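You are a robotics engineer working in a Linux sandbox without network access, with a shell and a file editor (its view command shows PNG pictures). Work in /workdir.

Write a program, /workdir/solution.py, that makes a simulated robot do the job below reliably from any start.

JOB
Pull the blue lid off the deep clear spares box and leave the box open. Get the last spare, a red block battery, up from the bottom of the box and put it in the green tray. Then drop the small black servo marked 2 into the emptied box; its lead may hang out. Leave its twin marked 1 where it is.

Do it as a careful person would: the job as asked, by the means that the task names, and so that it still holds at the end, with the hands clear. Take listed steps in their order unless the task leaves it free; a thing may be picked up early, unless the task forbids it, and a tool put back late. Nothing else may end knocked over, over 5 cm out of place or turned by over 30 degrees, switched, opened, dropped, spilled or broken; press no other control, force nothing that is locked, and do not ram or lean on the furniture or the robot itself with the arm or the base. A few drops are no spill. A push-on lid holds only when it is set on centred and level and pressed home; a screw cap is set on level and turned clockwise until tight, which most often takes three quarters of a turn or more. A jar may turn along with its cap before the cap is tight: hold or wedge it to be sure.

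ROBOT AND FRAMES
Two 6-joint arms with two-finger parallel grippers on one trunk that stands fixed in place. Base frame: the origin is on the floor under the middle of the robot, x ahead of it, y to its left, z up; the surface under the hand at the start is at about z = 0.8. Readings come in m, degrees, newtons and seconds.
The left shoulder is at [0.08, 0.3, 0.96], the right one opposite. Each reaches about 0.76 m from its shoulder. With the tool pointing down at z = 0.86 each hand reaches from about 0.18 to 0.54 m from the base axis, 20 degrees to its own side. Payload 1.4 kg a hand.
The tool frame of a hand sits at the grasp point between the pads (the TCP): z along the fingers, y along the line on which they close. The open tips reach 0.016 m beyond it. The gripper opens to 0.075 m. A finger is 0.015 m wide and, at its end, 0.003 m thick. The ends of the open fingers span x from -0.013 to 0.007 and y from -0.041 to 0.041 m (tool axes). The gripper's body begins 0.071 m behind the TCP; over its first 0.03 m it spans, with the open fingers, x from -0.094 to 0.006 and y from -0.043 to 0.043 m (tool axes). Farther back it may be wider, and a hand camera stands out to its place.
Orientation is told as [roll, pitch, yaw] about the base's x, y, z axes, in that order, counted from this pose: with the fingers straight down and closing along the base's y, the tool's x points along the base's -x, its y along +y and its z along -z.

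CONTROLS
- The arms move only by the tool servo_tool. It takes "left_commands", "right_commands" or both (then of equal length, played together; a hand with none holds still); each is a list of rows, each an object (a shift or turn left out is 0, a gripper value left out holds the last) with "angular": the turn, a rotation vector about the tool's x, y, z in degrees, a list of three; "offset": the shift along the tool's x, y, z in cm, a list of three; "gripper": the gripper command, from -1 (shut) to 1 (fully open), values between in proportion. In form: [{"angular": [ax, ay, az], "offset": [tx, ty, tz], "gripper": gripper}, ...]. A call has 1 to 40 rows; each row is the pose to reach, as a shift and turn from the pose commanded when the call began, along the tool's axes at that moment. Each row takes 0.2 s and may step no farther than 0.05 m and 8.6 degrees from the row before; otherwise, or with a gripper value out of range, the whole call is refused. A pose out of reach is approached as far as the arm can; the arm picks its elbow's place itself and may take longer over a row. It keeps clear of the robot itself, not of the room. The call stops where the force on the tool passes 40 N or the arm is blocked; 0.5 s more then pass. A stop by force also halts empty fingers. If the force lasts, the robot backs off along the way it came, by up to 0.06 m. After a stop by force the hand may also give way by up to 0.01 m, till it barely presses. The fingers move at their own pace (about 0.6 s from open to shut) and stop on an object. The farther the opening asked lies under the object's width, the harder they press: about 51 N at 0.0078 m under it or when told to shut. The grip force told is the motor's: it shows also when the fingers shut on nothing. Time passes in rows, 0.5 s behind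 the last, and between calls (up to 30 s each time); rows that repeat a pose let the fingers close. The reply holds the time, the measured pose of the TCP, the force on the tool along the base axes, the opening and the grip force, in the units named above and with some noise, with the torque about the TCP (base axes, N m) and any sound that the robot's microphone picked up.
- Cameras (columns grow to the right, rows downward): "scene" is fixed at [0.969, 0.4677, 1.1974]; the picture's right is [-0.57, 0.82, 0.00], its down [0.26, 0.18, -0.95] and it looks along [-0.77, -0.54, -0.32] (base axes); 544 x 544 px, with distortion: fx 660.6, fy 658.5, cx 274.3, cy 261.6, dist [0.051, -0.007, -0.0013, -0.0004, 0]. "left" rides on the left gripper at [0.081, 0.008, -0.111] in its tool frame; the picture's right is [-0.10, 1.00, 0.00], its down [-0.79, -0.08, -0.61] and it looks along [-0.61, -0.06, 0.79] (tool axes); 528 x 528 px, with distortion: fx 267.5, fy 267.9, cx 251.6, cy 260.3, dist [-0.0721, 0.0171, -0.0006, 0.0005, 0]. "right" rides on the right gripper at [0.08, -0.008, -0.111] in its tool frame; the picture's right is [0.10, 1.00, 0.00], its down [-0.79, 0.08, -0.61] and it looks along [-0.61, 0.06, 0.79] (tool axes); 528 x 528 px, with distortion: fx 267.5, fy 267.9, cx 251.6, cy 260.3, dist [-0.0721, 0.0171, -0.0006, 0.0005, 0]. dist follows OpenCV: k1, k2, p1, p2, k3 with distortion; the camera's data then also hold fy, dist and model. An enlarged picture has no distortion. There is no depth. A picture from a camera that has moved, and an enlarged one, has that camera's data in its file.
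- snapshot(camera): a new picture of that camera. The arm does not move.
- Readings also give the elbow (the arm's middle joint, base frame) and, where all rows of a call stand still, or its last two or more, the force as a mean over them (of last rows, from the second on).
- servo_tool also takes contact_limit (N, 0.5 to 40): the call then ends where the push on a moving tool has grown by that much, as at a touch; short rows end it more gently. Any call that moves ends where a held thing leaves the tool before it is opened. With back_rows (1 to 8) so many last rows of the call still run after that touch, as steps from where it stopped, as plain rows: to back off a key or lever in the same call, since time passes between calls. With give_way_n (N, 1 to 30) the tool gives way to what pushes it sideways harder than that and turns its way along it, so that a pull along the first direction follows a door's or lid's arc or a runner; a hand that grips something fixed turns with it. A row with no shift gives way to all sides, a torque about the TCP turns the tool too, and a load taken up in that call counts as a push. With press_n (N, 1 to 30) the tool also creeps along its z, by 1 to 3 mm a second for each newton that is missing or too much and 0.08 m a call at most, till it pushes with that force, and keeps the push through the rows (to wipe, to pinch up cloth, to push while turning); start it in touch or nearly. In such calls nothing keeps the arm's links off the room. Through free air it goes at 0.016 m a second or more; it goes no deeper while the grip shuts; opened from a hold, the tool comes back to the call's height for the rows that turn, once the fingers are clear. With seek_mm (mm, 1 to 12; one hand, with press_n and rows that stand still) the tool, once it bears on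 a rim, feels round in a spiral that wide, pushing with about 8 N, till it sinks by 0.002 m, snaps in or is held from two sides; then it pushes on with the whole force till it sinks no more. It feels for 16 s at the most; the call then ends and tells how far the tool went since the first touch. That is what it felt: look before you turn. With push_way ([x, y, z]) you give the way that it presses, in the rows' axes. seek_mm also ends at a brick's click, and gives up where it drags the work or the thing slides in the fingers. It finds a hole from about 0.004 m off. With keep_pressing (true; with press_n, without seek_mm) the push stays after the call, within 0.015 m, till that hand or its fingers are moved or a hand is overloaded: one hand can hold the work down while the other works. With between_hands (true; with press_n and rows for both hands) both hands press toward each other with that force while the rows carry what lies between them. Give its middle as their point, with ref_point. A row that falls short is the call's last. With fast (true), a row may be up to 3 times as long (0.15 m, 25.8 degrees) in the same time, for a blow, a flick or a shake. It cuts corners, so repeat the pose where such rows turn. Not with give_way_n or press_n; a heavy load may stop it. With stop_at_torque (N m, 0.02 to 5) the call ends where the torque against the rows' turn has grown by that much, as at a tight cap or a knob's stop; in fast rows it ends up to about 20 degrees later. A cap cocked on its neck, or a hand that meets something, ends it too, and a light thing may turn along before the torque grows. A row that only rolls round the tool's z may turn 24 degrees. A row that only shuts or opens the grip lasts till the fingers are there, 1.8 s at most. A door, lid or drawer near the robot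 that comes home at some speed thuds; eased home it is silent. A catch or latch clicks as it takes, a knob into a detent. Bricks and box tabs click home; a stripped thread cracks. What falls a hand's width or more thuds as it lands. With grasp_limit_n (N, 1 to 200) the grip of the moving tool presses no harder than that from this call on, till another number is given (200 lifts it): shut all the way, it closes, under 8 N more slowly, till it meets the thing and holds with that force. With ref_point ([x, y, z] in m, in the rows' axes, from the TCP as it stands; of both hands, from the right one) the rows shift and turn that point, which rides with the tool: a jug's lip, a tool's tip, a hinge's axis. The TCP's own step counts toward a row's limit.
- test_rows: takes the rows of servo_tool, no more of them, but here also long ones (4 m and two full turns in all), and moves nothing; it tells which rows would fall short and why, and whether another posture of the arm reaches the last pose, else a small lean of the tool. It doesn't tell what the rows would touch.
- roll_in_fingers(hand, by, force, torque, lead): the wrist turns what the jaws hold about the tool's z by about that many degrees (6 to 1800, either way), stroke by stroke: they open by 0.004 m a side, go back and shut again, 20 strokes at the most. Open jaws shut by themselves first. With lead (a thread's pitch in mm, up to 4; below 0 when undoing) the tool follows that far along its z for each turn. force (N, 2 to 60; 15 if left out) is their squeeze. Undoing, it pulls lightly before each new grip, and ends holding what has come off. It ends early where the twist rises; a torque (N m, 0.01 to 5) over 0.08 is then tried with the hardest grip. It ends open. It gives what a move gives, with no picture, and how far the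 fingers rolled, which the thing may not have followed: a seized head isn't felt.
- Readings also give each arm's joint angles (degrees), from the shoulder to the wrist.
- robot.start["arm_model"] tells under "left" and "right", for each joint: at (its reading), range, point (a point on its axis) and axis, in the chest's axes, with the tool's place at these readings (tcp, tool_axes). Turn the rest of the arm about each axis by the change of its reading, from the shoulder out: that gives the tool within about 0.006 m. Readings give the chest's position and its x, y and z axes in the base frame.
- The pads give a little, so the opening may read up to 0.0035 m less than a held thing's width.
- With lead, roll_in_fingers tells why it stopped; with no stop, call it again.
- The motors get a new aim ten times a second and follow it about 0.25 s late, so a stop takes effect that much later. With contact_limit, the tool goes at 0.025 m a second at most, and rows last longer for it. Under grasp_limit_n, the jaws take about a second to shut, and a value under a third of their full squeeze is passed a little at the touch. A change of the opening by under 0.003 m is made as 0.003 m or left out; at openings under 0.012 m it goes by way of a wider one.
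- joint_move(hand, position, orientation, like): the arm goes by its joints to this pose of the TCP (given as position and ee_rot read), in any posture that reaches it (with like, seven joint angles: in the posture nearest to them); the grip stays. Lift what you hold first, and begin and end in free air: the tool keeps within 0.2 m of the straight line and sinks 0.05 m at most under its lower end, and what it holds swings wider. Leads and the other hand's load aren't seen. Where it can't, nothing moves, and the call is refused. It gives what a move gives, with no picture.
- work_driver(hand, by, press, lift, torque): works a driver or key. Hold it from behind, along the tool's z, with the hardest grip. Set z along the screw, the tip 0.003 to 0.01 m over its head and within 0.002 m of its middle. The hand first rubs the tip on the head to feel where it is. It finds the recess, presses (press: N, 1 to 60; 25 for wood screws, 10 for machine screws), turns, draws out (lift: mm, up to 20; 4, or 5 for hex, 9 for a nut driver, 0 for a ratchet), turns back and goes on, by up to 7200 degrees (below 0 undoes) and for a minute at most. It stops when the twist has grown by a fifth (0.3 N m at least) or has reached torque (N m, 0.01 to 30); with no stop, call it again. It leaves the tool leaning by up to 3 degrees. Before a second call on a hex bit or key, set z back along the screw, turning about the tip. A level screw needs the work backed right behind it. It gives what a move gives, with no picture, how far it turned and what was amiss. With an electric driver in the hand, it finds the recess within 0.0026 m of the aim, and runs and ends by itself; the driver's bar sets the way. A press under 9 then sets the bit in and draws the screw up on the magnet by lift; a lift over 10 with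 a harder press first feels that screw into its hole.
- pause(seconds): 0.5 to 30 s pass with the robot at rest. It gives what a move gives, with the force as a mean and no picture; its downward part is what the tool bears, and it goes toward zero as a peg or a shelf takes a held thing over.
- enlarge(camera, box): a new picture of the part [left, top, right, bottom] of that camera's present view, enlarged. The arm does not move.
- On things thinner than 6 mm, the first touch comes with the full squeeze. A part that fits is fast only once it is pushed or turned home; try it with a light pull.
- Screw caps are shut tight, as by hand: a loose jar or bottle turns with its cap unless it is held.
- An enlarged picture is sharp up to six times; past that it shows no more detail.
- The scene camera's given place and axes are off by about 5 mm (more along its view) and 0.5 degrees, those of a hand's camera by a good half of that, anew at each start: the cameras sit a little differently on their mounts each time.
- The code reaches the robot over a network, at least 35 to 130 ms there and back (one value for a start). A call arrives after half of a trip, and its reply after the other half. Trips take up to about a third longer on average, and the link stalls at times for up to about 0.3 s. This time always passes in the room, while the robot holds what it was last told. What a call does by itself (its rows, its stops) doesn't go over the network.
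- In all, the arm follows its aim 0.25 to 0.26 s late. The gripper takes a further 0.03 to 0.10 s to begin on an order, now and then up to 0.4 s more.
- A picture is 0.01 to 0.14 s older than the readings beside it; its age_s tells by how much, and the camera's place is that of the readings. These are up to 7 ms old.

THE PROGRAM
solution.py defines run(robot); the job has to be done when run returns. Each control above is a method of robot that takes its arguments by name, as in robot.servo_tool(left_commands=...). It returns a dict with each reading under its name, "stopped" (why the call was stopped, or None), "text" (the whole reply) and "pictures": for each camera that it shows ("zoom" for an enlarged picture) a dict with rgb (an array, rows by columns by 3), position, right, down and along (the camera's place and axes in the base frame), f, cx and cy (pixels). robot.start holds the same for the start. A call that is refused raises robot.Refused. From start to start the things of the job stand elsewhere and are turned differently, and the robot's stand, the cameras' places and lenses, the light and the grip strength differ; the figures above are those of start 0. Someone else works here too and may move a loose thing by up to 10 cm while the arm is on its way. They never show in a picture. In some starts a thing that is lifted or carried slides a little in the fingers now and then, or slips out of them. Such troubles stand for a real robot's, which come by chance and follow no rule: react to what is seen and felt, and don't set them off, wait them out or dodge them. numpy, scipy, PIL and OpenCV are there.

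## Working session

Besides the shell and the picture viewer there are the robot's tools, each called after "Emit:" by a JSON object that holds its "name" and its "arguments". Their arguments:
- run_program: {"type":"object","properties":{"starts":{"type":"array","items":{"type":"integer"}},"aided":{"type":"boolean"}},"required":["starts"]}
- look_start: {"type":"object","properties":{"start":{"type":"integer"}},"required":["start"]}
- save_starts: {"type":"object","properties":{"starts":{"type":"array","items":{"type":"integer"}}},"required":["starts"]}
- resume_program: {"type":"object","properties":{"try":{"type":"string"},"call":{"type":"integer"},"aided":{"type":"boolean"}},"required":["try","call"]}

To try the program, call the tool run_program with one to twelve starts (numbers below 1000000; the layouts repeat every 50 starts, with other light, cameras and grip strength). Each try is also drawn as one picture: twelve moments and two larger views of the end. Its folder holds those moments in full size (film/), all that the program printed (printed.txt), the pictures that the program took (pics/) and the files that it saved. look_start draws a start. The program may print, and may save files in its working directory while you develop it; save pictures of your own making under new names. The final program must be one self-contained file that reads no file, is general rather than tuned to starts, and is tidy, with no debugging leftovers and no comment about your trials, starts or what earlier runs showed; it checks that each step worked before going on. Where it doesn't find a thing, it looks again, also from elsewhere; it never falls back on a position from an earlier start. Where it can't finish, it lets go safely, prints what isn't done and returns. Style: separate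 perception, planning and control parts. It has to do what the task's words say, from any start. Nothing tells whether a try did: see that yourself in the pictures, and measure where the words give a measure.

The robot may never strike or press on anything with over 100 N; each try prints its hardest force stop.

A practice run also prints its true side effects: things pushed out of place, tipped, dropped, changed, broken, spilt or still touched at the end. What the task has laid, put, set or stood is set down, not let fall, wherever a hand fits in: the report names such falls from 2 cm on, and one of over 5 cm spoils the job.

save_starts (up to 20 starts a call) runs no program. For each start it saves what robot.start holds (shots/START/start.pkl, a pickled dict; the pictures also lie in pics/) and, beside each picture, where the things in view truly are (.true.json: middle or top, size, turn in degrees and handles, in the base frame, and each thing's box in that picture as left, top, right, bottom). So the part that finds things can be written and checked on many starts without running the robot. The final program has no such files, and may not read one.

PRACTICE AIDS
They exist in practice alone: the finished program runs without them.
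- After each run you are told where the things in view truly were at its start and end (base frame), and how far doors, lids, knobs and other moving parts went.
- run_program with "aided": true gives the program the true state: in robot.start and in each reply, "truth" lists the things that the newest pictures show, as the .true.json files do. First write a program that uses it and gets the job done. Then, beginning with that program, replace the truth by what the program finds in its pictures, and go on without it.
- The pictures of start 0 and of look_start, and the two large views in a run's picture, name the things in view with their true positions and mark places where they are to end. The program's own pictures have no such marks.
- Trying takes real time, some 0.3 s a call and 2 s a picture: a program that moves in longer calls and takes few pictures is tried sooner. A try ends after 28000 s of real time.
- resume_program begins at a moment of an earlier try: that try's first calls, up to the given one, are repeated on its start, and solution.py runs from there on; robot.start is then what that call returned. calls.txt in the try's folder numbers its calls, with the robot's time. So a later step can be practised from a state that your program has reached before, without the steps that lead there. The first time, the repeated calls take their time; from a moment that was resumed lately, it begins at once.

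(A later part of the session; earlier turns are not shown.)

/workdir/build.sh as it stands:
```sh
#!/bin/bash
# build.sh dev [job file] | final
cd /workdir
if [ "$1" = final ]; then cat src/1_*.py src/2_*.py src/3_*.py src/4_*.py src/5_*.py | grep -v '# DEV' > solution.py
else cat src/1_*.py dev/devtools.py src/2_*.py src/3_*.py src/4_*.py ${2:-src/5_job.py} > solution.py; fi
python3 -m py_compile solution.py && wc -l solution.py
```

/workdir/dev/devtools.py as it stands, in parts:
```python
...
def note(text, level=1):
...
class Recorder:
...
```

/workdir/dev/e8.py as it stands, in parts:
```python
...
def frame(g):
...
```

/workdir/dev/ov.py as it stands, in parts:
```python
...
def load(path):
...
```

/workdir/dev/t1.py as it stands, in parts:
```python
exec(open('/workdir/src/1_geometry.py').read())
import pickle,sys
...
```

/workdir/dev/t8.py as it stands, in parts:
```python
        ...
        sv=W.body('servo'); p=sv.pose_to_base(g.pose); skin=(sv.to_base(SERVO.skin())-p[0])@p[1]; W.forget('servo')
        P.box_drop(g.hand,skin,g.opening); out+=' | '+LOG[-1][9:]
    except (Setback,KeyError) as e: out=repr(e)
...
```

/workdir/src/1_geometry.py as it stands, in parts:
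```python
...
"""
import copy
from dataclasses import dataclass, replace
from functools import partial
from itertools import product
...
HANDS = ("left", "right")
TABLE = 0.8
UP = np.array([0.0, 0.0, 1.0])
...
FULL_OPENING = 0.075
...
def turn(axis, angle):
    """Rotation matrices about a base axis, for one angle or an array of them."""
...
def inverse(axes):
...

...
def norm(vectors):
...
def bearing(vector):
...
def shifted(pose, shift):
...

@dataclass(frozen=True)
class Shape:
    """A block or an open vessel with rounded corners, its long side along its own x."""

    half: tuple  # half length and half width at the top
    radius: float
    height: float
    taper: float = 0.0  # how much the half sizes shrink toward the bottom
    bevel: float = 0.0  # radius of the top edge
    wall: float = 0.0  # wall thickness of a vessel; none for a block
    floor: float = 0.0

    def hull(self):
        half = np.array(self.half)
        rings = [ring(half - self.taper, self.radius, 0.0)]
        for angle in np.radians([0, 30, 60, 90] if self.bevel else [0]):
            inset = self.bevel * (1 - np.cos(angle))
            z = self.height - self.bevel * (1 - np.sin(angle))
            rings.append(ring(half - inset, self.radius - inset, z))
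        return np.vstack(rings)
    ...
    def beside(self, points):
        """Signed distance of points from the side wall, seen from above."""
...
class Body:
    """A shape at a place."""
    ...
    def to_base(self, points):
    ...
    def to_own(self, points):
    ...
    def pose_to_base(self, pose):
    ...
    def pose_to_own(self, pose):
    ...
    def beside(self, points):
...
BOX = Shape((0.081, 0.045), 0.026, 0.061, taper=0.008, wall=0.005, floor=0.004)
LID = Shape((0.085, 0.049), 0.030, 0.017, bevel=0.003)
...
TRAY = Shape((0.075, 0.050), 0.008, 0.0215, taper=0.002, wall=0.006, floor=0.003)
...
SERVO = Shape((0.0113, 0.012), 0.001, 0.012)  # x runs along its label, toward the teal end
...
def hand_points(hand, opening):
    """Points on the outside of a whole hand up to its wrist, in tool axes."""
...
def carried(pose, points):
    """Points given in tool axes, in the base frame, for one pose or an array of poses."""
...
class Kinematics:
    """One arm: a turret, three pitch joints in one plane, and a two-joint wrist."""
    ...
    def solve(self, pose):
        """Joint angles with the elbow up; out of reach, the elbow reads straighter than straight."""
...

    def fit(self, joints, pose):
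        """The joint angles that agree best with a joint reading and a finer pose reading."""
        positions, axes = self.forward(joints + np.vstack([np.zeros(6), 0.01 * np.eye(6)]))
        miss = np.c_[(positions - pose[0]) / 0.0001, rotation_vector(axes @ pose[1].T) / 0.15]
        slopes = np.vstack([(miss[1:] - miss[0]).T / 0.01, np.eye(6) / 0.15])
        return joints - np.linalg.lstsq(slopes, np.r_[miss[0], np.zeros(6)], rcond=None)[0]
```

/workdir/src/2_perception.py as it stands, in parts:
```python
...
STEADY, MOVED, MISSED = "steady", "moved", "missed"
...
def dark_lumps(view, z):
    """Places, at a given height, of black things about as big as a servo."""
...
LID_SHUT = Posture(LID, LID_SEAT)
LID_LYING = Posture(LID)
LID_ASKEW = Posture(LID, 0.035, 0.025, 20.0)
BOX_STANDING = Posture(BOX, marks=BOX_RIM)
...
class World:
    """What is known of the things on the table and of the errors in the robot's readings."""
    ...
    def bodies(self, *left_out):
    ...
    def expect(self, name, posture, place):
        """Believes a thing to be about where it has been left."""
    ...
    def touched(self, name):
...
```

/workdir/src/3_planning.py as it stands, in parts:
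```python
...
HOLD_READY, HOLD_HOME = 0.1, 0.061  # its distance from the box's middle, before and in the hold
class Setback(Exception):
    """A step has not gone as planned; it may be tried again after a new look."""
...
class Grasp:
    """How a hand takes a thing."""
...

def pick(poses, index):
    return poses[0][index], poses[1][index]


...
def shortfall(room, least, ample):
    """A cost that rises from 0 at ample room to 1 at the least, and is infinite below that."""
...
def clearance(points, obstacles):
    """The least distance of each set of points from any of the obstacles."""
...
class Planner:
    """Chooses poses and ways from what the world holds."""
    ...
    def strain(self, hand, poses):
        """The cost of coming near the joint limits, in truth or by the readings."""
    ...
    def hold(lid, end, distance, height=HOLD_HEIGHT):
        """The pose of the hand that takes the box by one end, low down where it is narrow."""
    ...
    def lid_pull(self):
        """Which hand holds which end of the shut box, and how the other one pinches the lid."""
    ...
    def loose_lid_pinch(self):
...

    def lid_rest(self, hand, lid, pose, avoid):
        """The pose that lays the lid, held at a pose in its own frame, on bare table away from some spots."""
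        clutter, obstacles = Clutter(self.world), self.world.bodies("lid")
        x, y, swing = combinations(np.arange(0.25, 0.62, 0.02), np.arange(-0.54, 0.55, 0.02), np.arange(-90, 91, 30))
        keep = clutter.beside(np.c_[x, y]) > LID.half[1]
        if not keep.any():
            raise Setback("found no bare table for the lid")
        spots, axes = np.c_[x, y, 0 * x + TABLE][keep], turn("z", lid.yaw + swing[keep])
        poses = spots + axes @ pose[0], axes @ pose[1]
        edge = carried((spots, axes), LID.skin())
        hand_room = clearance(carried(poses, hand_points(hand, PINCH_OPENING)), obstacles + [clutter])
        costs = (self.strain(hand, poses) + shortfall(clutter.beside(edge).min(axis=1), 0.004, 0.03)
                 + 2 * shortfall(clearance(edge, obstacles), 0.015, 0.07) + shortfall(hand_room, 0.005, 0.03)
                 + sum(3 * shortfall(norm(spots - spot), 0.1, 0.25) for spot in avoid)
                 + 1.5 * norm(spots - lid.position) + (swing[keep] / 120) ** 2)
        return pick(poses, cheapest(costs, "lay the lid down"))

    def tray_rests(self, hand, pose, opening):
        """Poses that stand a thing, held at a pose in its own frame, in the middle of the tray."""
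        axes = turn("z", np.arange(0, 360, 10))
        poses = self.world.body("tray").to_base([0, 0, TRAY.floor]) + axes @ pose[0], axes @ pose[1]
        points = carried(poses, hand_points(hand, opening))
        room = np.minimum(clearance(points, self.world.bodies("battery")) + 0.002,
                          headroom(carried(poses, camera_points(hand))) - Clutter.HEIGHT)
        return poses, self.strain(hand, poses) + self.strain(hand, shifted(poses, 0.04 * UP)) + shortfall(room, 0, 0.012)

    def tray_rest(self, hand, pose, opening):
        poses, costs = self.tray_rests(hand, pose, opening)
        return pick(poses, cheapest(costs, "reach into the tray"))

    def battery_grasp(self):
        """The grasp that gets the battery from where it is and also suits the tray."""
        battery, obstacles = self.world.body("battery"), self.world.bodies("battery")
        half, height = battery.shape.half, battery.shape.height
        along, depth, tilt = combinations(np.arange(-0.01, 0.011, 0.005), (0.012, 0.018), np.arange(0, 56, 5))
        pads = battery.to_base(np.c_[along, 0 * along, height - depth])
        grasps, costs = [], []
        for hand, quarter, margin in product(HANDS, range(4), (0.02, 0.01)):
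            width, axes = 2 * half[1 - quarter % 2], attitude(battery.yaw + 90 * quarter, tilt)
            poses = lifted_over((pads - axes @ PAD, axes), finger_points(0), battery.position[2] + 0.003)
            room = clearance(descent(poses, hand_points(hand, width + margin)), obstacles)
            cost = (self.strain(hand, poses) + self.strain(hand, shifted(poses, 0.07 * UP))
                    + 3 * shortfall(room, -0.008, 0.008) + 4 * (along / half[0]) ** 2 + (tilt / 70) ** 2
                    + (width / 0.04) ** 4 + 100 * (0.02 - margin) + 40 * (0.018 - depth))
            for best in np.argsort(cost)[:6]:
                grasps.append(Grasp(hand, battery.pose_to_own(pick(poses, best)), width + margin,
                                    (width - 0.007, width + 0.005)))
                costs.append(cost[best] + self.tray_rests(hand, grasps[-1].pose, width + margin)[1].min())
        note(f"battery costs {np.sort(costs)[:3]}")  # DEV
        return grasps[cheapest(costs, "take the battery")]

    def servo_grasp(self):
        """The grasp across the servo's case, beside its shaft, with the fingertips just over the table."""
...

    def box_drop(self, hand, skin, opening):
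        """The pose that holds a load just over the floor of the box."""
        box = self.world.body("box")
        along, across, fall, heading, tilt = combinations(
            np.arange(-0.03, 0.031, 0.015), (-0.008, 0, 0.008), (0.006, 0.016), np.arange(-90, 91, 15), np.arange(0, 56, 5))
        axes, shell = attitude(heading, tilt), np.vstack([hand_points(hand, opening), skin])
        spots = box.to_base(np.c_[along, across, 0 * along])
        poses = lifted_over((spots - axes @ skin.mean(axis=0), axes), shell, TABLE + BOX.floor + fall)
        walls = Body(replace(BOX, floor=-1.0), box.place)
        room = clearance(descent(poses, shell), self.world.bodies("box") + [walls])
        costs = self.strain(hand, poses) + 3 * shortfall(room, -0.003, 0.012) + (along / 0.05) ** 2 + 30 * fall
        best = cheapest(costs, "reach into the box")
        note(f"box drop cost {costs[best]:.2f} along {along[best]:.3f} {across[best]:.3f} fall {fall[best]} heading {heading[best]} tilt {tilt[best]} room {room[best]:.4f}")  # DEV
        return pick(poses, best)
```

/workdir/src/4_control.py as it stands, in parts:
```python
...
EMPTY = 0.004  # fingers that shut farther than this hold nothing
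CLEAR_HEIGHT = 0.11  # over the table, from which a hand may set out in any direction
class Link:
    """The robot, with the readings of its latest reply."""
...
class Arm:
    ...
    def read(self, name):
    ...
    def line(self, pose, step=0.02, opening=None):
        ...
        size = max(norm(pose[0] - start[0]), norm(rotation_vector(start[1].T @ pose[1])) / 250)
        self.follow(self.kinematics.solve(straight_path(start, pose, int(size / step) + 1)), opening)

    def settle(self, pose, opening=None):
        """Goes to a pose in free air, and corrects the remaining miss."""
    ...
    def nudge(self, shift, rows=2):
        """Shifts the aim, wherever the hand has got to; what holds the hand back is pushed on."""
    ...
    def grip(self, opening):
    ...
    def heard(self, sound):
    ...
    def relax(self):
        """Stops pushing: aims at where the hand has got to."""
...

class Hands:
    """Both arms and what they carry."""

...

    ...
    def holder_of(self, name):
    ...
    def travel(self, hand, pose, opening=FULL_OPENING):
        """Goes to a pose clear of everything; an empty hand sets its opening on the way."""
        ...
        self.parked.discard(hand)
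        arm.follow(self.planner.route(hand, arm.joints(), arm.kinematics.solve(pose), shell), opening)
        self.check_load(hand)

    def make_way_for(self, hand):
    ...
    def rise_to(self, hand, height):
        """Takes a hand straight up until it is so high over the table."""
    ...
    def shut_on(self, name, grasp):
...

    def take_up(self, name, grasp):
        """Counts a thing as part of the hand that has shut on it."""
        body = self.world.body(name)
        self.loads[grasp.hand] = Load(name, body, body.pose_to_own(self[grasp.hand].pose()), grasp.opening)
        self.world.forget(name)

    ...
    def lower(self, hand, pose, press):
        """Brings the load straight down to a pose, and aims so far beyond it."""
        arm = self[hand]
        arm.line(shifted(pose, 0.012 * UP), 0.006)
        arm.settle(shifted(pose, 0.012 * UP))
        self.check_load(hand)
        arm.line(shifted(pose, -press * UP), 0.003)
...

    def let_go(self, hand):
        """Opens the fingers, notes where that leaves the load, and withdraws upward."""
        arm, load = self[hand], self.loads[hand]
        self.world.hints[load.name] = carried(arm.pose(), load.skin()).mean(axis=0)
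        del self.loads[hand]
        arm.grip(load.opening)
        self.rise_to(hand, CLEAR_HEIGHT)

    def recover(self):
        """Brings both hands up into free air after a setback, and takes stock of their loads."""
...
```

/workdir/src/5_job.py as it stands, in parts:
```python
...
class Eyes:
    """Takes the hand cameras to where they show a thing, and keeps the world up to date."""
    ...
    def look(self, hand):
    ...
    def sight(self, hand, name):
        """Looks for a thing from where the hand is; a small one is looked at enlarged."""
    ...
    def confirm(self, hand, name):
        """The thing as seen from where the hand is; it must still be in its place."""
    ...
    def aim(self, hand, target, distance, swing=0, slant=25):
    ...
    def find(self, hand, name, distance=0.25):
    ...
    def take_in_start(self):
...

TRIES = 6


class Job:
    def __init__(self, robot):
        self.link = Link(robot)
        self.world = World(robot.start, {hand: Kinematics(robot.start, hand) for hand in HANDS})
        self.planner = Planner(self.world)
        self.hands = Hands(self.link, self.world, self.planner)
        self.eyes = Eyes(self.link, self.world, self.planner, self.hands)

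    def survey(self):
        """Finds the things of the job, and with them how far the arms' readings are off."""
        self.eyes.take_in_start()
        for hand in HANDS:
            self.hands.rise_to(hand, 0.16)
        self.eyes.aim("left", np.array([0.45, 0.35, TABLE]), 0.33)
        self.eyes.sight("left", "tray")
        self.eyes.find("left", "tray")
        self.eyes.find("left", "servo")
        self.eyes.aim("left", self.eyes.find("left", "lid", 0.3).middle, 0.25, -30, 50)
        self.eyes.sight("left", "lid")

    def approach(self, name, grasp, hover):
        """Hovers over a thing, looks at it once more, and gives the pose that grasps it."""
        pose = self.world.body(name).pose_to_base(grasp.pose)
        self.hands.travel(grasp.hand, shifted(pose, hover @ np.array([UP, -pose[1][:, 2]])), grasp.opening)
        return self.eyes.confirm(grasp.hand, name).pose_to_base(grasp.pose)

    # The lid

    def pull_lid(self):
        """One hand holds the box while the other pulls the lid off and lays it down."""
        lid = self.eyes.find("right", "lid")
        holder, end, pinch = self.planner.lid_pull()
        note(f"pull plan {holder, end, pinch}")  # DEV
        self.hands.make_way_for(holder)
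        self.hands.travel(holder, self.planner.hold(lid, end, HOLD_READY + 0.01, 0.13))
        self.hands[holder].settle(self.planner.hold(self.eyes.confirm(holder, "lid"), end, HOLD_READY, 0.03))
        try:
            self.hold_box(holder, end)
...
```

View /workdir/tmp/m.png

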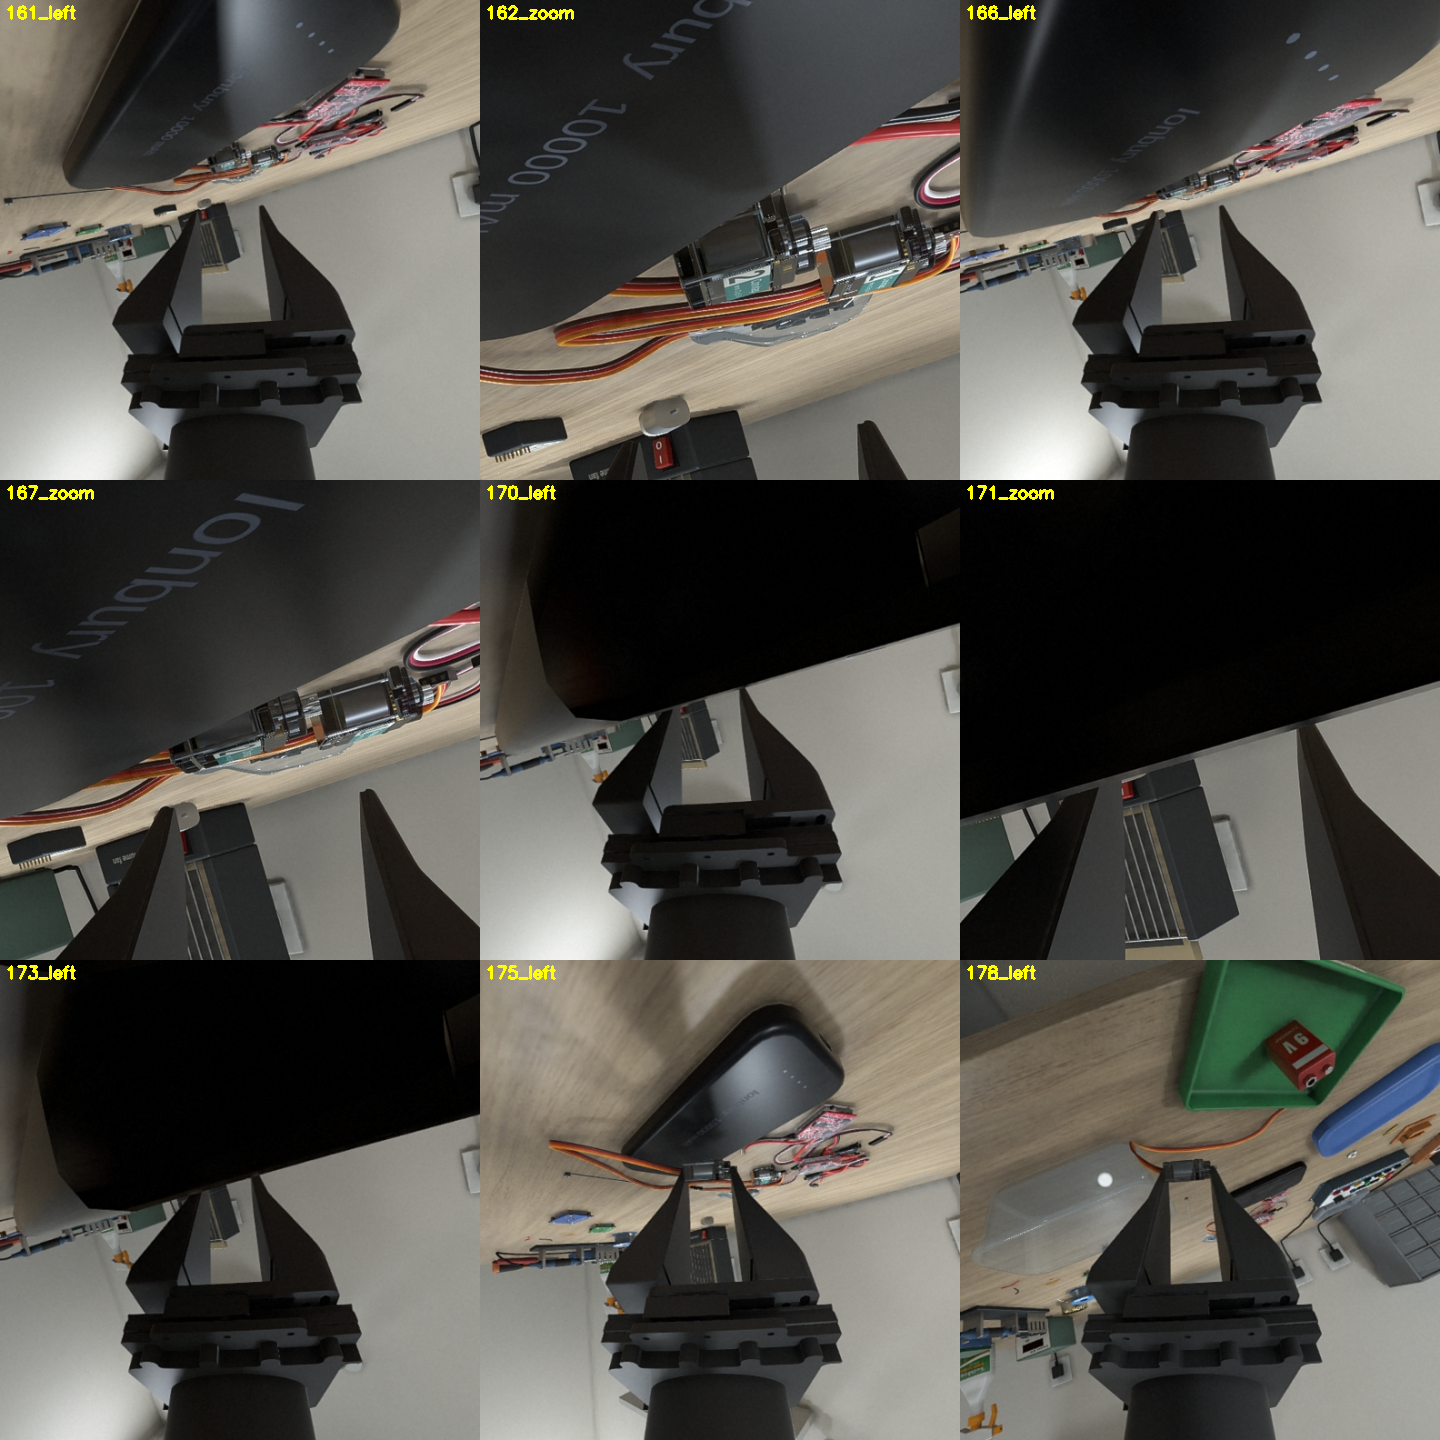

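```bash
cd /workdir && grep -n -A28 "pull plan" runs/023_start0/log.txt | grep -v "^.*picture\|\[" -c; grep -A26 "pull plan" runs/023_start0/log.txt | grep -v picture | cut -c1-150 | tail -19; echo; grep -A30 "pull plan" runs/023_start2/log.txt | grep -v picture | cut -c1-150 | tail -22;  grep -A14 "lid rest" runs/023_start2/log.txt | cut -c1-150
```

```text
1
47.3 r [ 0.3558 -0.2109  0.9379] F=[-3.8, 1.3, 0.3] op=0.0749 gf=0.1 q=[ -3.  18. 101.  65.  66.  44.]  
49.5 r [ 0.3744 -0.2524  0.9273] F=[2.0, 0.3, 1.2] op=0.0749 gf=0.1 q=[-16.  24. 103.  67.  56.  65.]  
fit lid right n=166 misfit=0.26 surprise=10.0 share=0.88 h=0.017 [ 0.376  -0.1394  0.8511 91.3513 -0.0175  0.0654]
51.5 r [ 0.376  -0.2383  0.8287] F=[0.1, -1.3, 1.6] op=0.0749 gf=0.1 q=[-14.  34. 114.  45.  55.  68.]  
52.6 r [ 0.3796 -0.2399  0.8297] F=[-2.7, 0.1, -1.2] op=0.0749 gf=0.1 q=[-14.  34. 114.  45.  55.  68.]  
53.6 r [ 0.3768 -0.2394  0.8293] F=[0.5, 0.2, 0.8] op=0.0749 gf=0.1 q=[-14.  34. 114.  45.  54.  68.]  
fit lid right n=189 misfit=0.24 surprise=2.6 share=0.50 h=0.017 [ 0.3768 -0.1392  0.8512 91.5174  0.0088  0.0861]
55.6 r [ 0.3787 -0.2283  0.8177] F=[0.0, -1.6, 2.3] op=0.0749 gf=0.0 q=[-12.  34. 115.  41.  54.  70.]  
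57.2 r [ 0.3796 -0.2199  0.8179] F=[3.0, -1.9, -0.4] op=0.0749 gf=0.0 q=[-11.  34. 116.  40.  54.  72.]  
fit lid right n=181 misfit=0.11 surprise=0.3 share=0.62 h=0.017 [ 0.3768 -0.1382  0.8512 91.7868  0.0133  0.0897]
58.8 r [ 0.378  -0.2127  0.8178] F=[3.8, -1.9, -1.6] op=0.0749 gf=0.1 q=[ -9.  33. 117.  38.  54.  73.]  
60.3 r [ 0.377  -0.2061  0.8185] F=[2.1, -1.2, -2.6] op=0.0749 gf=0.0 q=[ -8.  33. 118.  37.  54.  74.]  
61.5 r [ 0.3784 -0.201   0.8177] F=[-2.0, -1.1, 0.1] op=0.0749 gf=0.1 q=[ -7.  33. 118.  36.  54.  76.]  
62.8 r [ 0.3785 -0.1955  0.8175] F=[2.2, -2.0, -1.6] op=0.0749 gf=0.0 q=[ -6.  32. 118.  35.  54.  77.]  
fit lid right n=242 misfit=0.09 surprise=0.4 share=0.75 h=0.017 [ 0.3769 -0.1346  0.8512 91.7961  0.0143  0.09  ]
hold 0.0608 0.0002
64.9 r [ 0.3783 -0.1953  0.8179] F=[3.6, -0.3, 1.0] op=0.0737 gf=49.2 q=[ -6.  32. 119.  35.  54.  77.]  
66.0 r [ 0.3782 -0.1955  0.8178] F=[1.6, -0.9, -0.6] op=0.0737 gf=49.7 q=[ -6.  32. 119.  35.  54.  77.]  
fit lid right n=241 misfit=0.08 surprise=0.0 share=0.75 h=0.017 [ 0.3765 -0.1347  0.8512 91.75    0.0142  0.0899]

42.1 r [ 0.4677 -0.2183  0.935 ] F=[-10.0, 2.0, -1.1] op=0.075 gf=0.1 q=[-3. 39. 71. 73. 66. 57.]  
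44.3 r [ 0.4864 -0.2603  0.9306] F=[-2.1, 1.2, 0.2] op=0.075 gf=0.1 q=[-12.  45.  68.  79.  56.  78.]  
fit lid right n=169 misfit=0.17 surprise=3.2 share=0.88 h=0.017 [ 0.4877 -0.1482  0.8511 89.9626  0.0529  0.0276]
46.2 r [ 0.4851 -0.2486  0.8282] F=[-1.4, -1.6, 1.7] op=0.075 gf=0.0 q=[-11.  52.  80.  60.  56.  80.]  
47.2 r [ 0.4863 -0.2482  0.829 ] F=[-3.5, 0.2, 1.0] op=0.075 gf=0.0 q=[-10.  52.  79.  61.  56.  80.]  
48.1 r [ 0.4867 -0.2493  0.829 ] F=[7.8, -2.5, -2.7] op=0.075 gf=0.2 q=[-11.  52.  79.  60.  56.  80.]  
fit lid right n=194 misfit=0.20 surprise=2.1 share=0.50 h=0.017 [ 0.4888 -0.1473  0.8511 90.0889  0.0682  0.0477]
50.2 r [ 0.4872 -0.2352  0.8174] F=[0.8, -1.8, 1.1] op=0.075 gf=0.1 q=[-9. 52. 82. 56. 56. 82.]  
51.6 r [ 0.4883 -0.2261  0.8181] F=[4.1, -1.7, -1.2] op=0.075 gf=0.1 q=[-8. 52. 82. 56. 56. 83.]  
fit lid right n=195 misfit=0.13 surprise=0.2 share=0.62 h=0.017 [ 0.4881 -0.1464  0.8511 90.222   0.0703  0.0495]
52.9 r [ 0.4881 -0.2205  0.8177] F=[-0.3, -0.9, -1.5] op=0.075 gf=0.0 q=[-7. 51. 83. 55. 56. 84.]  
54.3 r [ 0.4895 -0.2136  0.8184] F=[5.1, -1.3, -0.8] op=0.075 gf=0.0 q=[-6. 51. 83. 54. 56. 85.]  
55.5 r [ 0.4888 -0.2093  0.8183] F=[7.0, -3.0, -2.9] op=0.075 gf=0.0 q=[-5. 51. 84. 53. 56. 86.]  
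56.6 r [ 0.4883 -0.205   0.8183] F=[-0.7, -0.6, -1.2] op=0.075 gf=0.0 q=[-5. 50. 84. 52. 56. 87.]  
fit lid right n=231 misfit=0.09 surprise=0.4 share=0.75 h=0.017 [ 0.4884 -0.1439  0.8511 89.8087  0.0686  0.0495]
hold 0.0612 0.0001
58.7 r [ 0.488  -0.2043  0.8184] F=[3.6, -1.8, -0.6] op=0.0736 gf=57.7 q=[-5. 50. 85. 52. 56. 87.]  
59.7 r [ 0.4879 -0.2047  0.8182] F=[0.8, -1.1, -0.3] op=0.0736 gf=57.9 q=[-5. 50. 85. 52. 56. 87.]  
fit lid right n=229 misfit=0.10 surprise=0.0 share=0.75 h=0.017 [ 0.4883 -0.1434  0.8511 89.7646  0.0683  0.0493]
63.8 l [0.4972 0.027  0.9345] F=[-9.5, 2.6, -3.5] op=0.0298 gf=0.2 q=[ 26.  36.  71.  42.  62. -32.]  
65.6 l [ 0.4435 -0.1213  0.9208] F=[-4.1, 3.9, -1.4] op=0.0298 gf=0.1 q=[ 41.  45.  63.  36.  54. -40.]  
fit lid left n=195 misfit=0.16 surprise=4.0 share=1.00 h=0.017 [ 0.4884 -0.1441  0.8511 89.7729  0.0928  0.0508]
lid rest [0.5204 0.209  0.828 ]
92.5 l [0.5194 0.2091 0.8547] F=[1.1, -0.7, -1.3] op=0.0106 gf=58.0 q=[  2.  30. 105.  13.  48. -50.]  
93.9 l [0.5191 0.2089 0.8365] F=[0.5, -0.7, 2.0] op=0.0106 gf=58.0 q=[  2.  32. 106.  10.  48. -50.]  
94.8 l [0.5194 0.2083 0.8372] F=[-1.1, -0.5, -2.5] op=0.0106 gf=57.9 q=[  2.  32. 106.  10.  48. -50.]  
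95.8 l [0.5212 0.209  0.8394] F=[-0.4, -1.2, -1.4] op=0.0106 gf=58.2 q=[  2.  32. 106.  10.  48. -50.]  
97.8 l [0.5212 0.2086 0.8251] F=[-1.4, 0.5, 2.4] op=0.0106 gf=58.1 q=[  2.  33. 107.   7.  48. -50.]  
99.8 l [0.521  0.2089 0.8243] F=[0.0, -0.1, 3.2] op=0.0297 gf=0.1 q=[  2.  33. 107.   7.  48. -50.]  
102.8 l [0.523  0.2085 0.9098] F=[0.2, -1.0, -2.4] op=0.0297 gf=0.0 q=[  2.  25.  99.  23.  48. -50.]  
104.6 r [ 0.4866 -0.2031  0.8185] F=[-0.7, 1.0, -0.3] op=0.075 gf=0.1 q=[-4. 50. 85. 52. 56. 87.]  
108.0 r [ 0.4871 -0.2532  0.8185] F=[-3.9, 1.9, 1.2] op=0.075 gf=0.0 q=[-11.  53.  80.  59.  57.  79.]  
111.1 r [ 0.4871 -0.2515  0.9104] F=[-4.6, 1.3, -3.0] op=0.075 gf=0.0 q=[-11.  45.  72.  75.  57.  79.]  
114.5 l [0.346  0.412  0.9646] F=[2.9, 0.2, -0.1] op=0.0748 gf=0.0 q=[-22.   5. 102.  60.  85.  -9.]  
115.5 l [0.3296 0.4202 0.9705] F=[3.2, 1.2, 1.9] op=0.0748 gf=0.1 q=[-23.   4. 102.  63.  88.  -6.]  
119.7 r [ 0.4618 -0.1682  0.9348] F=[7.8, 0.3, 1.6] op=0.075 gf=0.2 q=[12. 33. 73. 65. 82. 25.]  
121.9 r [ 0.4632 -0.1414  0.9606] F=[3.6, 1.5, 0.7] op=0.075 gf=0.0 q=[22. 28. 74. 61. 92.  4.]  
```

```bash
cd /workdir && python3 - <<'EOF'
p='/workdir/src/1_geometry.py'; s=open(p).read()
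s=s.replace('''    def fit(self, joints, pose):''','''    def reach(self, pose):
        """Like solve, but where the arm is too short the tool leans outward until it gets there."""
        position, axes = pose
        plane, lean = turn("z", bearing(position - self.base)), np.zeros(np.shape(position)[:-1])
        while True:
            joints = self.solve((position, plane @ turn("y", -lean) @ inverse(plane) @ axes))
            short = (joints[..., 2] < self.straight_elbow + 8) & (lean < 40)
            if not short.any():
                return joints
            lean = lean + 0.25 * short

    def fit(self, joints, pose):''')
open(p,'w').write(s)
p='/workdir/src/4_control.py'; s=open(p).read()
s=s.replace("self.kinematics.solve(straight_path","self.kinematics.reach(straight_path").replace("arm.kinematics.solve(pose), shell","arm.kinematics.reach(pose), shell")
s=s.replace('''        arm.line(shifted(pose, 0.012 * UP), 0.006)
        arm.settle(shifted(pose, 0.012 * UP))
''','''        arm.line(shifted(pose, 0.012 * UP), 0.006)
''')
open(p,'w').write(s)

p='/workdir/src/5_job.py'; s=open(p).read()
a=s.index("TRIES = 6")
s=s[:a]+'''TRIES = 6


class Job:
    def __init__(self, robot):
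        self.link = Link(robot)
        self.world = World(robot.start, {hand: Kinematics(robot.start, hand) for hand in HANDS})
        self.planner = Planner(self.world)
        self.hands = Hands(self.link, self.world, self.planner)
        self.eyes = Eyes(self.link, self.world, self.planner, self.hands)
        self.lid_is_loose = False
        self.troubles = (Setback, robot.Refused)

    def persist(self, step):
        """Repeats a step until it has seen its own success; tells whether it has."""
        for _ in range(TRIES):
            try:
                step()
                return True
            except self.troubles as trouble:
                print(f"Setback: {trouble}.")
                note(f"SETBACK {trouble}")  # DEV
            with suppress(*self.troubles):
                self.hands.recover()
        return False

    def survey(self):
        """Finds the things of the job, and with them how far the arms' readings are off."""
        self.eyes.take_in_start()
        for hand in HANDS:
            self.hands.rise_to(hand, 0.16)
        self.eyes.aim("left", np.array([0.45, 0.35, TABLE]), 0.33)
        self.eyes.sight("left", "tray")
        self.eyes.find("left", "tray")
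        self.eyes.find("left", "servo")
        self.eyes.aim("left", self.eyes.find("left", "lid", 0.3).middle, 0.25, -30, 50)
        self.eyes.sight("left", "lid")

    def approach(self, name, grasp, up, back=0.0):
        """Hovers over a thing, looks at it once more, and gives the pose that grasps it."""
        pose = self.world.body(name).pose_to_base(grasp.pose)
        self.hands.travel(grasp.hand, shifted(pose, up * UP - back * pose[1][:, 2]), grasp.opening)
        return self.eyes.confirm(grasp.hand, name).pose_to_base(grasp.pose)

    def deliver(self, hand, vessel, plan, up, press):
        """Carries the load over a vessel, looks that it is still there, lowers the load and lets go."""
        self.hands.travel(hand, shifted(plan(self.hands.loads[hand]), up * UP))
        if self.eyes.sight(hand, vessel) != STEADY:
            self.eyes.find(hand, vessel)
            self.hands.travel(hand, shifted(plan(self.hands.loads[hand]), up * UP))
        self.hands.lower(hand, plan(self.hands.loads[hand]), press)
        self.eyes.look(hand)  # DEV
        self.hands.let_go(hand)

    # The lid

    def open_box(self):
        if not self.hands.holder_of("lid"):
            self.eyes.find("right", "lid")
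            if not self.lid_is_loose:
                self.pull_lid()
            elif self.lid_covers_box():
                self.lift_loose_lid()
        if self.hands.holder_of("lid"):
            self.lay_lid(self.hands.holder_of("lid"))
        self.eyes.find("right", "box")

    def lid_covers_box(self):
        lid = self.world.body("lid")
        return self.world.body("box").beside(lid.to_base(LID.skin())).min() < 0.003 or norm(lid.position[:2] - self.world.body("box").position[:2]) < 0.05

    def pull_lid(self):
        """One hand holds the box while the other pulls the lid off and lays it down."""
        lid = self.world.body("lid")
        holder, end, pinch = self.planner.lid_pull()
        note(f"pull plan {holder, end, pinch.hand}")  # DEV
        self.hands.make_way_for(holder)
        self.hands.travel(holder, self.planner.hold(lid, end, HOLD_READY + 0.01, 0.13))
        self.hands[holder].settle(self.planner.hold(self.eyes.confirm(holder, "lid"), end, HOLD_READY, 0.03))
        try:
            self.hold_box(holder, end)
            self.pinch_lid(pinch, 0.007)
            self.pop_lid(holder, pinch)
            self.lay_lid(pinch.hand)
        finally:
            self.leave_box(holder)

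    def hold_box(self, hand, end):
        """Slides the open fingers along the sides of the box, which they only just span, and shuts them."""
        arm = self.hands[hand]
        for distances in ((0.088, 0.08), (0.074, 0.068, 0.063, HOLD_HOME - 0.004)):
            lid = self.eyes.confirm(hand, "lid")
            for distance in distances:
                arm.line(self.planner.hold(lid, end, distance), 0.003)
            self.world.touched("lid")
        along, across, _ = self.eyes.confirm(hand, "lid").to_own(arm.pose()[0])
        note(f"hold {end * along:.4f} {across:.4f}")  # DEV
        if end * along > HOLD_HOME + 0.0018 or abs(across) > 0.0011:
            raise Setback("the fingers have not got round the box")
        self.hands.shut_on("lid", Grasp(hand, arm.pose(), FULL_OPENING, (0.06, FULL_OPENING)))
        arm.relax()
        self.world.touched("lid")
        self.world.expect("box", BOX_STANDING, self.eyes.confirm(hand, "lid").place)

    def pinch_lid(self, pinch, press):
        arm = self.hands[pinch.hand]
        pose = self.approach("lid", pinch, 0.02, 0.035)
        arm.settle(shifted(pose, 0.013 * UP))
        arm.line(shifted(pose, -press * UP), 0.003)
        self.hands.shut_on("lid", pinch)

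    def pop_lid(self, holder, pinch):
        """Pulls upward, harder step by step, until the lid gives."""
        arm = self.hands[pinch.hand]
        start = arm.pose()[0][2]
        try:
            for _ in range(22):
                arm.nudge(0.004 * UP)
                if arm.heard("pop") or arm.pose()[0][2] > start + 0.025:
                    break
                if arm.read("opening") < EMPTY or self.hands[holder].read("opening") < 0.06:
                    raise Setback("the grip on the lid or on the box has failed")
            else:
                raise Setback("the lid has not come off")
        except Setback:
            arm.relax()
            arm.grip(pinch.opening)
            self.world.touched("lid")
            raise
        finally:
            self.lid_is_loose = arm.heard("pop")
        self.lid_is_loose = True
        self.world.postures["lid"] = [LID_SHUT, LID_LYING, LID_ASKEW]
        self.hands.take_up("lid", pinch, pinch.pose)
        arm.nudge(0.02 * UP, 5)

    def lift_loose_lid(self):
        pinch = self.planner.loose_lid_pinch()
        self.eyes.find(pinch.hand, "lid")
        self.pinch_lid(pinch, 0.002)
        self.hands.take_up("lid", pinch, pinch.pose)
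        self.hands.rise_to(pinch.hand, CLEAR_HEIGHT)

    def lay_lid(self, hand):
        box, servo = self.world.body("box"), self.world.body("servo")
        rest = self.planner.lid_rest(self.hands.loads[hand], [servo.position, (servo.position + box.position) / 2])
        note(f"lid rest {rest[0]}")  # DEV
        self.hands.travel(hand, shifted(rest, 0.03 * UP))
        self.hands.lower(hand, rest, 0.005)
        self.world.expect("lid", LID_LYING, self.hands.let_go(hand).place)

    def leave_box(self, hand):
        """Draws the open fingers off the box, low down where they have play."""
        arm = self.hands[hand]
        arm.grip(FULL_OPENING)
        pose = shifted(arm.pose(), -0.002 * UP)
        outward = -pose[1][:, 2] * [1, 1, 0]
        arm.line(pose)
        arm.line(shifted(pose, 0.012 * outward / norm(outward)), 0.002)
        arm.line(shifted(pose, 0.05 * outward / norm(outward) + 0.004 * UP), 0.005)
        self.hands.rise_to(hand, CLEAR_HEIGHT)
        self.world.touched("box")

    # The battery

    def move_battery(self):
        if not self.hands.holder_of("battery"):
            self.world.hints.setdefault("battery", self.world.body("box").middle)
            self.eyes.find("right", "battery", 0.22)
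            if self.battery_is_in_tray():
                return
            self.take_battery()
        hand = self.hands.holder_of("battery")
        self.deliver(hand, "tray", self.planner.tray_rest, 0.05, 0.005)
        self.eyes.find(hand, "battery")
        self.eyes.find(hand, "tray")
        if not self.battery_is_in_tray():
            raise Setback("the battery has not stayed in the tray")

    def battery_is_in_tray(self):
        return self.world.body("tray").beside(self.world.body("battery").middle) < -TRAY.wall

    def take_battery(self):
        grasp = self.planner.battery_grasp()
        note(f"battery grasp {grasp.hand} {grasp.opening}")  # DEV
        self.eyes.find(grasp.hand, "battery", 0.22)
        pose = self.approach("battery", grasp, 0.055)
        self.hands[grasp.hand].settle(shifted(pose, 0.04 * UP))
        self.hands[grasp.hand].line(pose, 0.004)
        self.hands.shut_on("battery", grasp)
        self.hands.take_up("battery", grasp)
        self.hands.rise_to(grasp.hand, CLEAR_HEIGHT)

    # The servo

    def move_servo(self):
        if not self.hands.holder_of("servo"):
            self.eyes.find("left", "box")
            if self.servo_is_in_box():
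                return
            self.take_servo()
        hand = self.hands.holder_of("servo")
        self.deliver(hand, "box", self.planner.box_drop, 0.09, 0)
        self.eyes.find("right", "box", 0.22)
        if not self.servo_is_in_box():
            raise Setback("the servo has not stayed in the box")

    def servo_is_in_box(self):
        """Judges by the latest picture, which has to show the box."""
        lumps = dark_lumps(self.world.wide_views[-1].aim(self.world.belief), TABLE + BOX.floor + SERVO.height / 2)
        note(f"lumps {np.array(lumps)}")  # DEV
        return any(self.world.body("box").beside(lump) < 0 for lump in lumps)

    def take_servo(self):
        self.eyes.find("left", "servo", 0.22)
        grasp = self.planner.servo_grasp()
        pose = self.approach("servo", grasp, 0.035, 0.02)
        self.hands[grasp.hand].settle(shifted(pose, 0.016 * UP))
        self.hands[grasp.hand].line(pose, 0.003)
        self.hands.shut_on("servo", grasp)
        self.hands.take_up("servo", grasp)
        self.hands.rise_to(grasp.hand, CLEAR_HEIGHT)
        self.eyes.look(grasp.hand)  # DEV

    def withdraw(self):
        self.hands.make_way_for(None)


def run(robot):
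    robot = Recorder(robot)  # DEV
    job = Job(robot)
    steps = [(job.survey, "finding the things"), (job.open_box, "opening the box"),
             (job.move_battery, "putting the battery in the tray"), (job.move_servo, "putting servo 2 in the box")]
    while steps and job.persist(steps[0][0]):
        steps.pop(0)
    job.persist(job.withdraw)
    print("Not done: " + ", ".join(what for _, what in steps) + "." if steps else "The job is done.")
'''
open(p,'w').write(s)

p='/workdir/src/1_geometry.py'; s=open(p).read()
s=s.replace("import copy\n","import copy\nfrom contextlib import suppress\n")
open(p,'w').write(s)

p='/workdir/src/4_control.py'; s=open(p).read()
a=s.index("@dataclass\nclass Load"); b=s.index("class Hands")
s=s[:a]+s[b:]
s=s.replace('''    def take_up(self, name, grasp):
        """Counts a thing as part of the hand that has shut on it."""
        body = self.world.body(name)
        self.loads[grasp.hand] = Load(name, body, body.pose_to_own(self[grasp.hand].pose()), grasp.opening)
''','''    def take_up(self, name, grasp, pose=None):
        """Counts a thing as part of the hand that has shut on it, at a pose in the thing's frame."""
        body = self.world.body(name)
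        pose = pose or body.pose_to_own(self[grasp.hand].pose())
        self.loads[grasp.hand] = Load(name, body, replace(grasp, pose=pose))
''')
s=s.replace('''        arm, load = self[hand], self.loads[hand]
        self.world.hints[load.name] = carried(arm.pose(), load.skin()).mean(axis=0)
        del self.loads[hand]
        arm.grip(load.opening)
        self.rise_to(hand, CLEAR_HEIGHT)
''','''        load = self.loads.pop(hand)
        body = load.held_at(self[hand].pose())
        self.world.hints[load.name] = body.middle
        self[hand].grip(load.grasp.opening)
        self.rise_to(hand, CLEAR_HEIGHT)
        return body
''')
s=s.replace('"""Opens the fingers, notes where that leaves the load, and withdraws upward."""','"""Opens the fingers and withdraws upward; gives the load as it should have been left."""')
open(p,'w').write(s)

p='/workdir/src/3_planning.py'; s=open(p).read()
s=s.replace('''def pick(poses, index):''','''@dataclass
class Load:
    """A thing in a hand."""

    name: str
    body: Body  # as it was before it was taken
    grasp: Grasp

    def skin(self):
        """Its edges in tool axes."""
        return (self.body.shape.skin() - self.grasp.pose[0]) @ self.grasp.pose[1]

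    def held_at(self, pose):
        axes = pose[1] @ self.grasp.pose[1].T
        return Body(self.body.shape, [*pose[0] - axes @ self.grasp.pose[0],
                                      *Rotation.from_matrix(axes).as_euler("ZYX", degrees=True)])


def pick(poses, index):''')
s=s.replace('''    def lid_rest(self, hand, lid, pose, avoid):
        """The pose that lays the lid, held at a pose in its own frame, on bare table away from some spots."""
''','''    def lid_rest(self, load, avoid):
        """The pose that lays the lid on bare table, well away from the given spots."""
        lid, hand, pose = load.body, load.grasp.hand, load.grasp.pose
''')
s=s.replace('''    def tray_rests(self, hand, pose, opening):
        """Poses that stand a thing, held at a pose in its own frame, in the middle of the tray."""
        axes = turn("z", np.arange(0, 360, 10))
''','''    def tray_rests(self, grasp):
        """Poses that stand a grasped thing in the middle of the tray, and their costs."""
        hand, pose, axes = grasp.hand, grasp.pose, turn("z", np.arange(0, 360, 10))
''').replace('''hand_points(hand, opening))
        room = np.minimum(clearance(points, self.world.bodies("battery"))''','''hand_points(hand, grasp.opening))
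        room = np.minimum(clearance(points, self.world.bodies("battery"))''')
s=s.replace('''    def tray_rest(self, hand, pose, opening):
        poses, costs = self.tray_rests(hand, pose, opening)''','''    def tray_rest(self, load):
        poses, costs = self.tray_rests(load.grasp)''')
s=s.replace("self.tray_rests(hand, grasps[-1].pose, width + margin)","self.tray_rests(grasps[-1])")
s=s.replace('''    def box_drop(self, hand, skin, opening):
        """The pose that holds a load just over the floor of the box."""
        box = self.world.body("box")
''','''    def box_drop(self, load):
        """The pose that holds a load just over the floor of the box."""
        box, hand, skin = self.world.body("box"), load.grasp.hand, load.skin()
''').replace("np.vstack([hand_points(hand, opening), skin])","np.vstack([hand_points(hand, load.grasp.opening), skin])")
s=s.replace('''        costs = self.strain(hand, poses) + 3 * shortfall(room, -0.003, 0.012)''','''        costs = self.strain(hand, poses) + self.strain(hand, shifted(poses, 0.05 * UP)) + 3 * shortfall(room, -0.003, 0.012)''')
open(p,'w').write(s)
EOF
sed -i 's/P.box_drop(g.hand,skin,g.opening)/P.box_drop(Load("servo",sv,g))/' dev/t8.py; python3 dev/t8.py 1 2 8 20| cut -c1-220; ./build.sh dev
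```

```text
1 r tilt 25 hd 90 op 0.038 [0.656 | left cost 1.42 tilt 54.0 skew 8 slope 2 q [25. 70. 47.  9. 86. -5.] | cost 1.30 along 0.000 0.008 fall 0.016 heading -60.0 tilt 40.0 room 0.0045 0.5 2.4s
2 r tilt 15 hd -0 op 0.046 [0.236 | left cost 2.70 tilt 58.0 skew 3 slope 12 q [ 20.  77.  36.  10.  83. -19.] | cost 0.74 along -0.015 0.008 fall 0.016 heading -15.0 tilt 40.0 room 0.0107 0.5 2.2s
8 l tilt 50 hd -90 op 0.038 [1.244 | left cost 1.86 tilt 56.0 skew 7 slope 5 q [ 14.  73.  42.  10.  78. -14.] | cost 0.34 along -0.015 0.008 fall 0.006 heading 0.0 tilt 35.0 room 0.0130 0.5 2.1s
20 r tilt 15 hd 90 op 0.038 [0.113 | left cost 1.00 tilt 48.0 skew 1 slope 4 q [ 20.  69.  44.  20.  80. -15.] | cost 0.63 along -0.015 0.008 fall 0.016 heading 0.0 tilt 40.0 room 0.0112 0.5 2.2s
1616 solution.py
```

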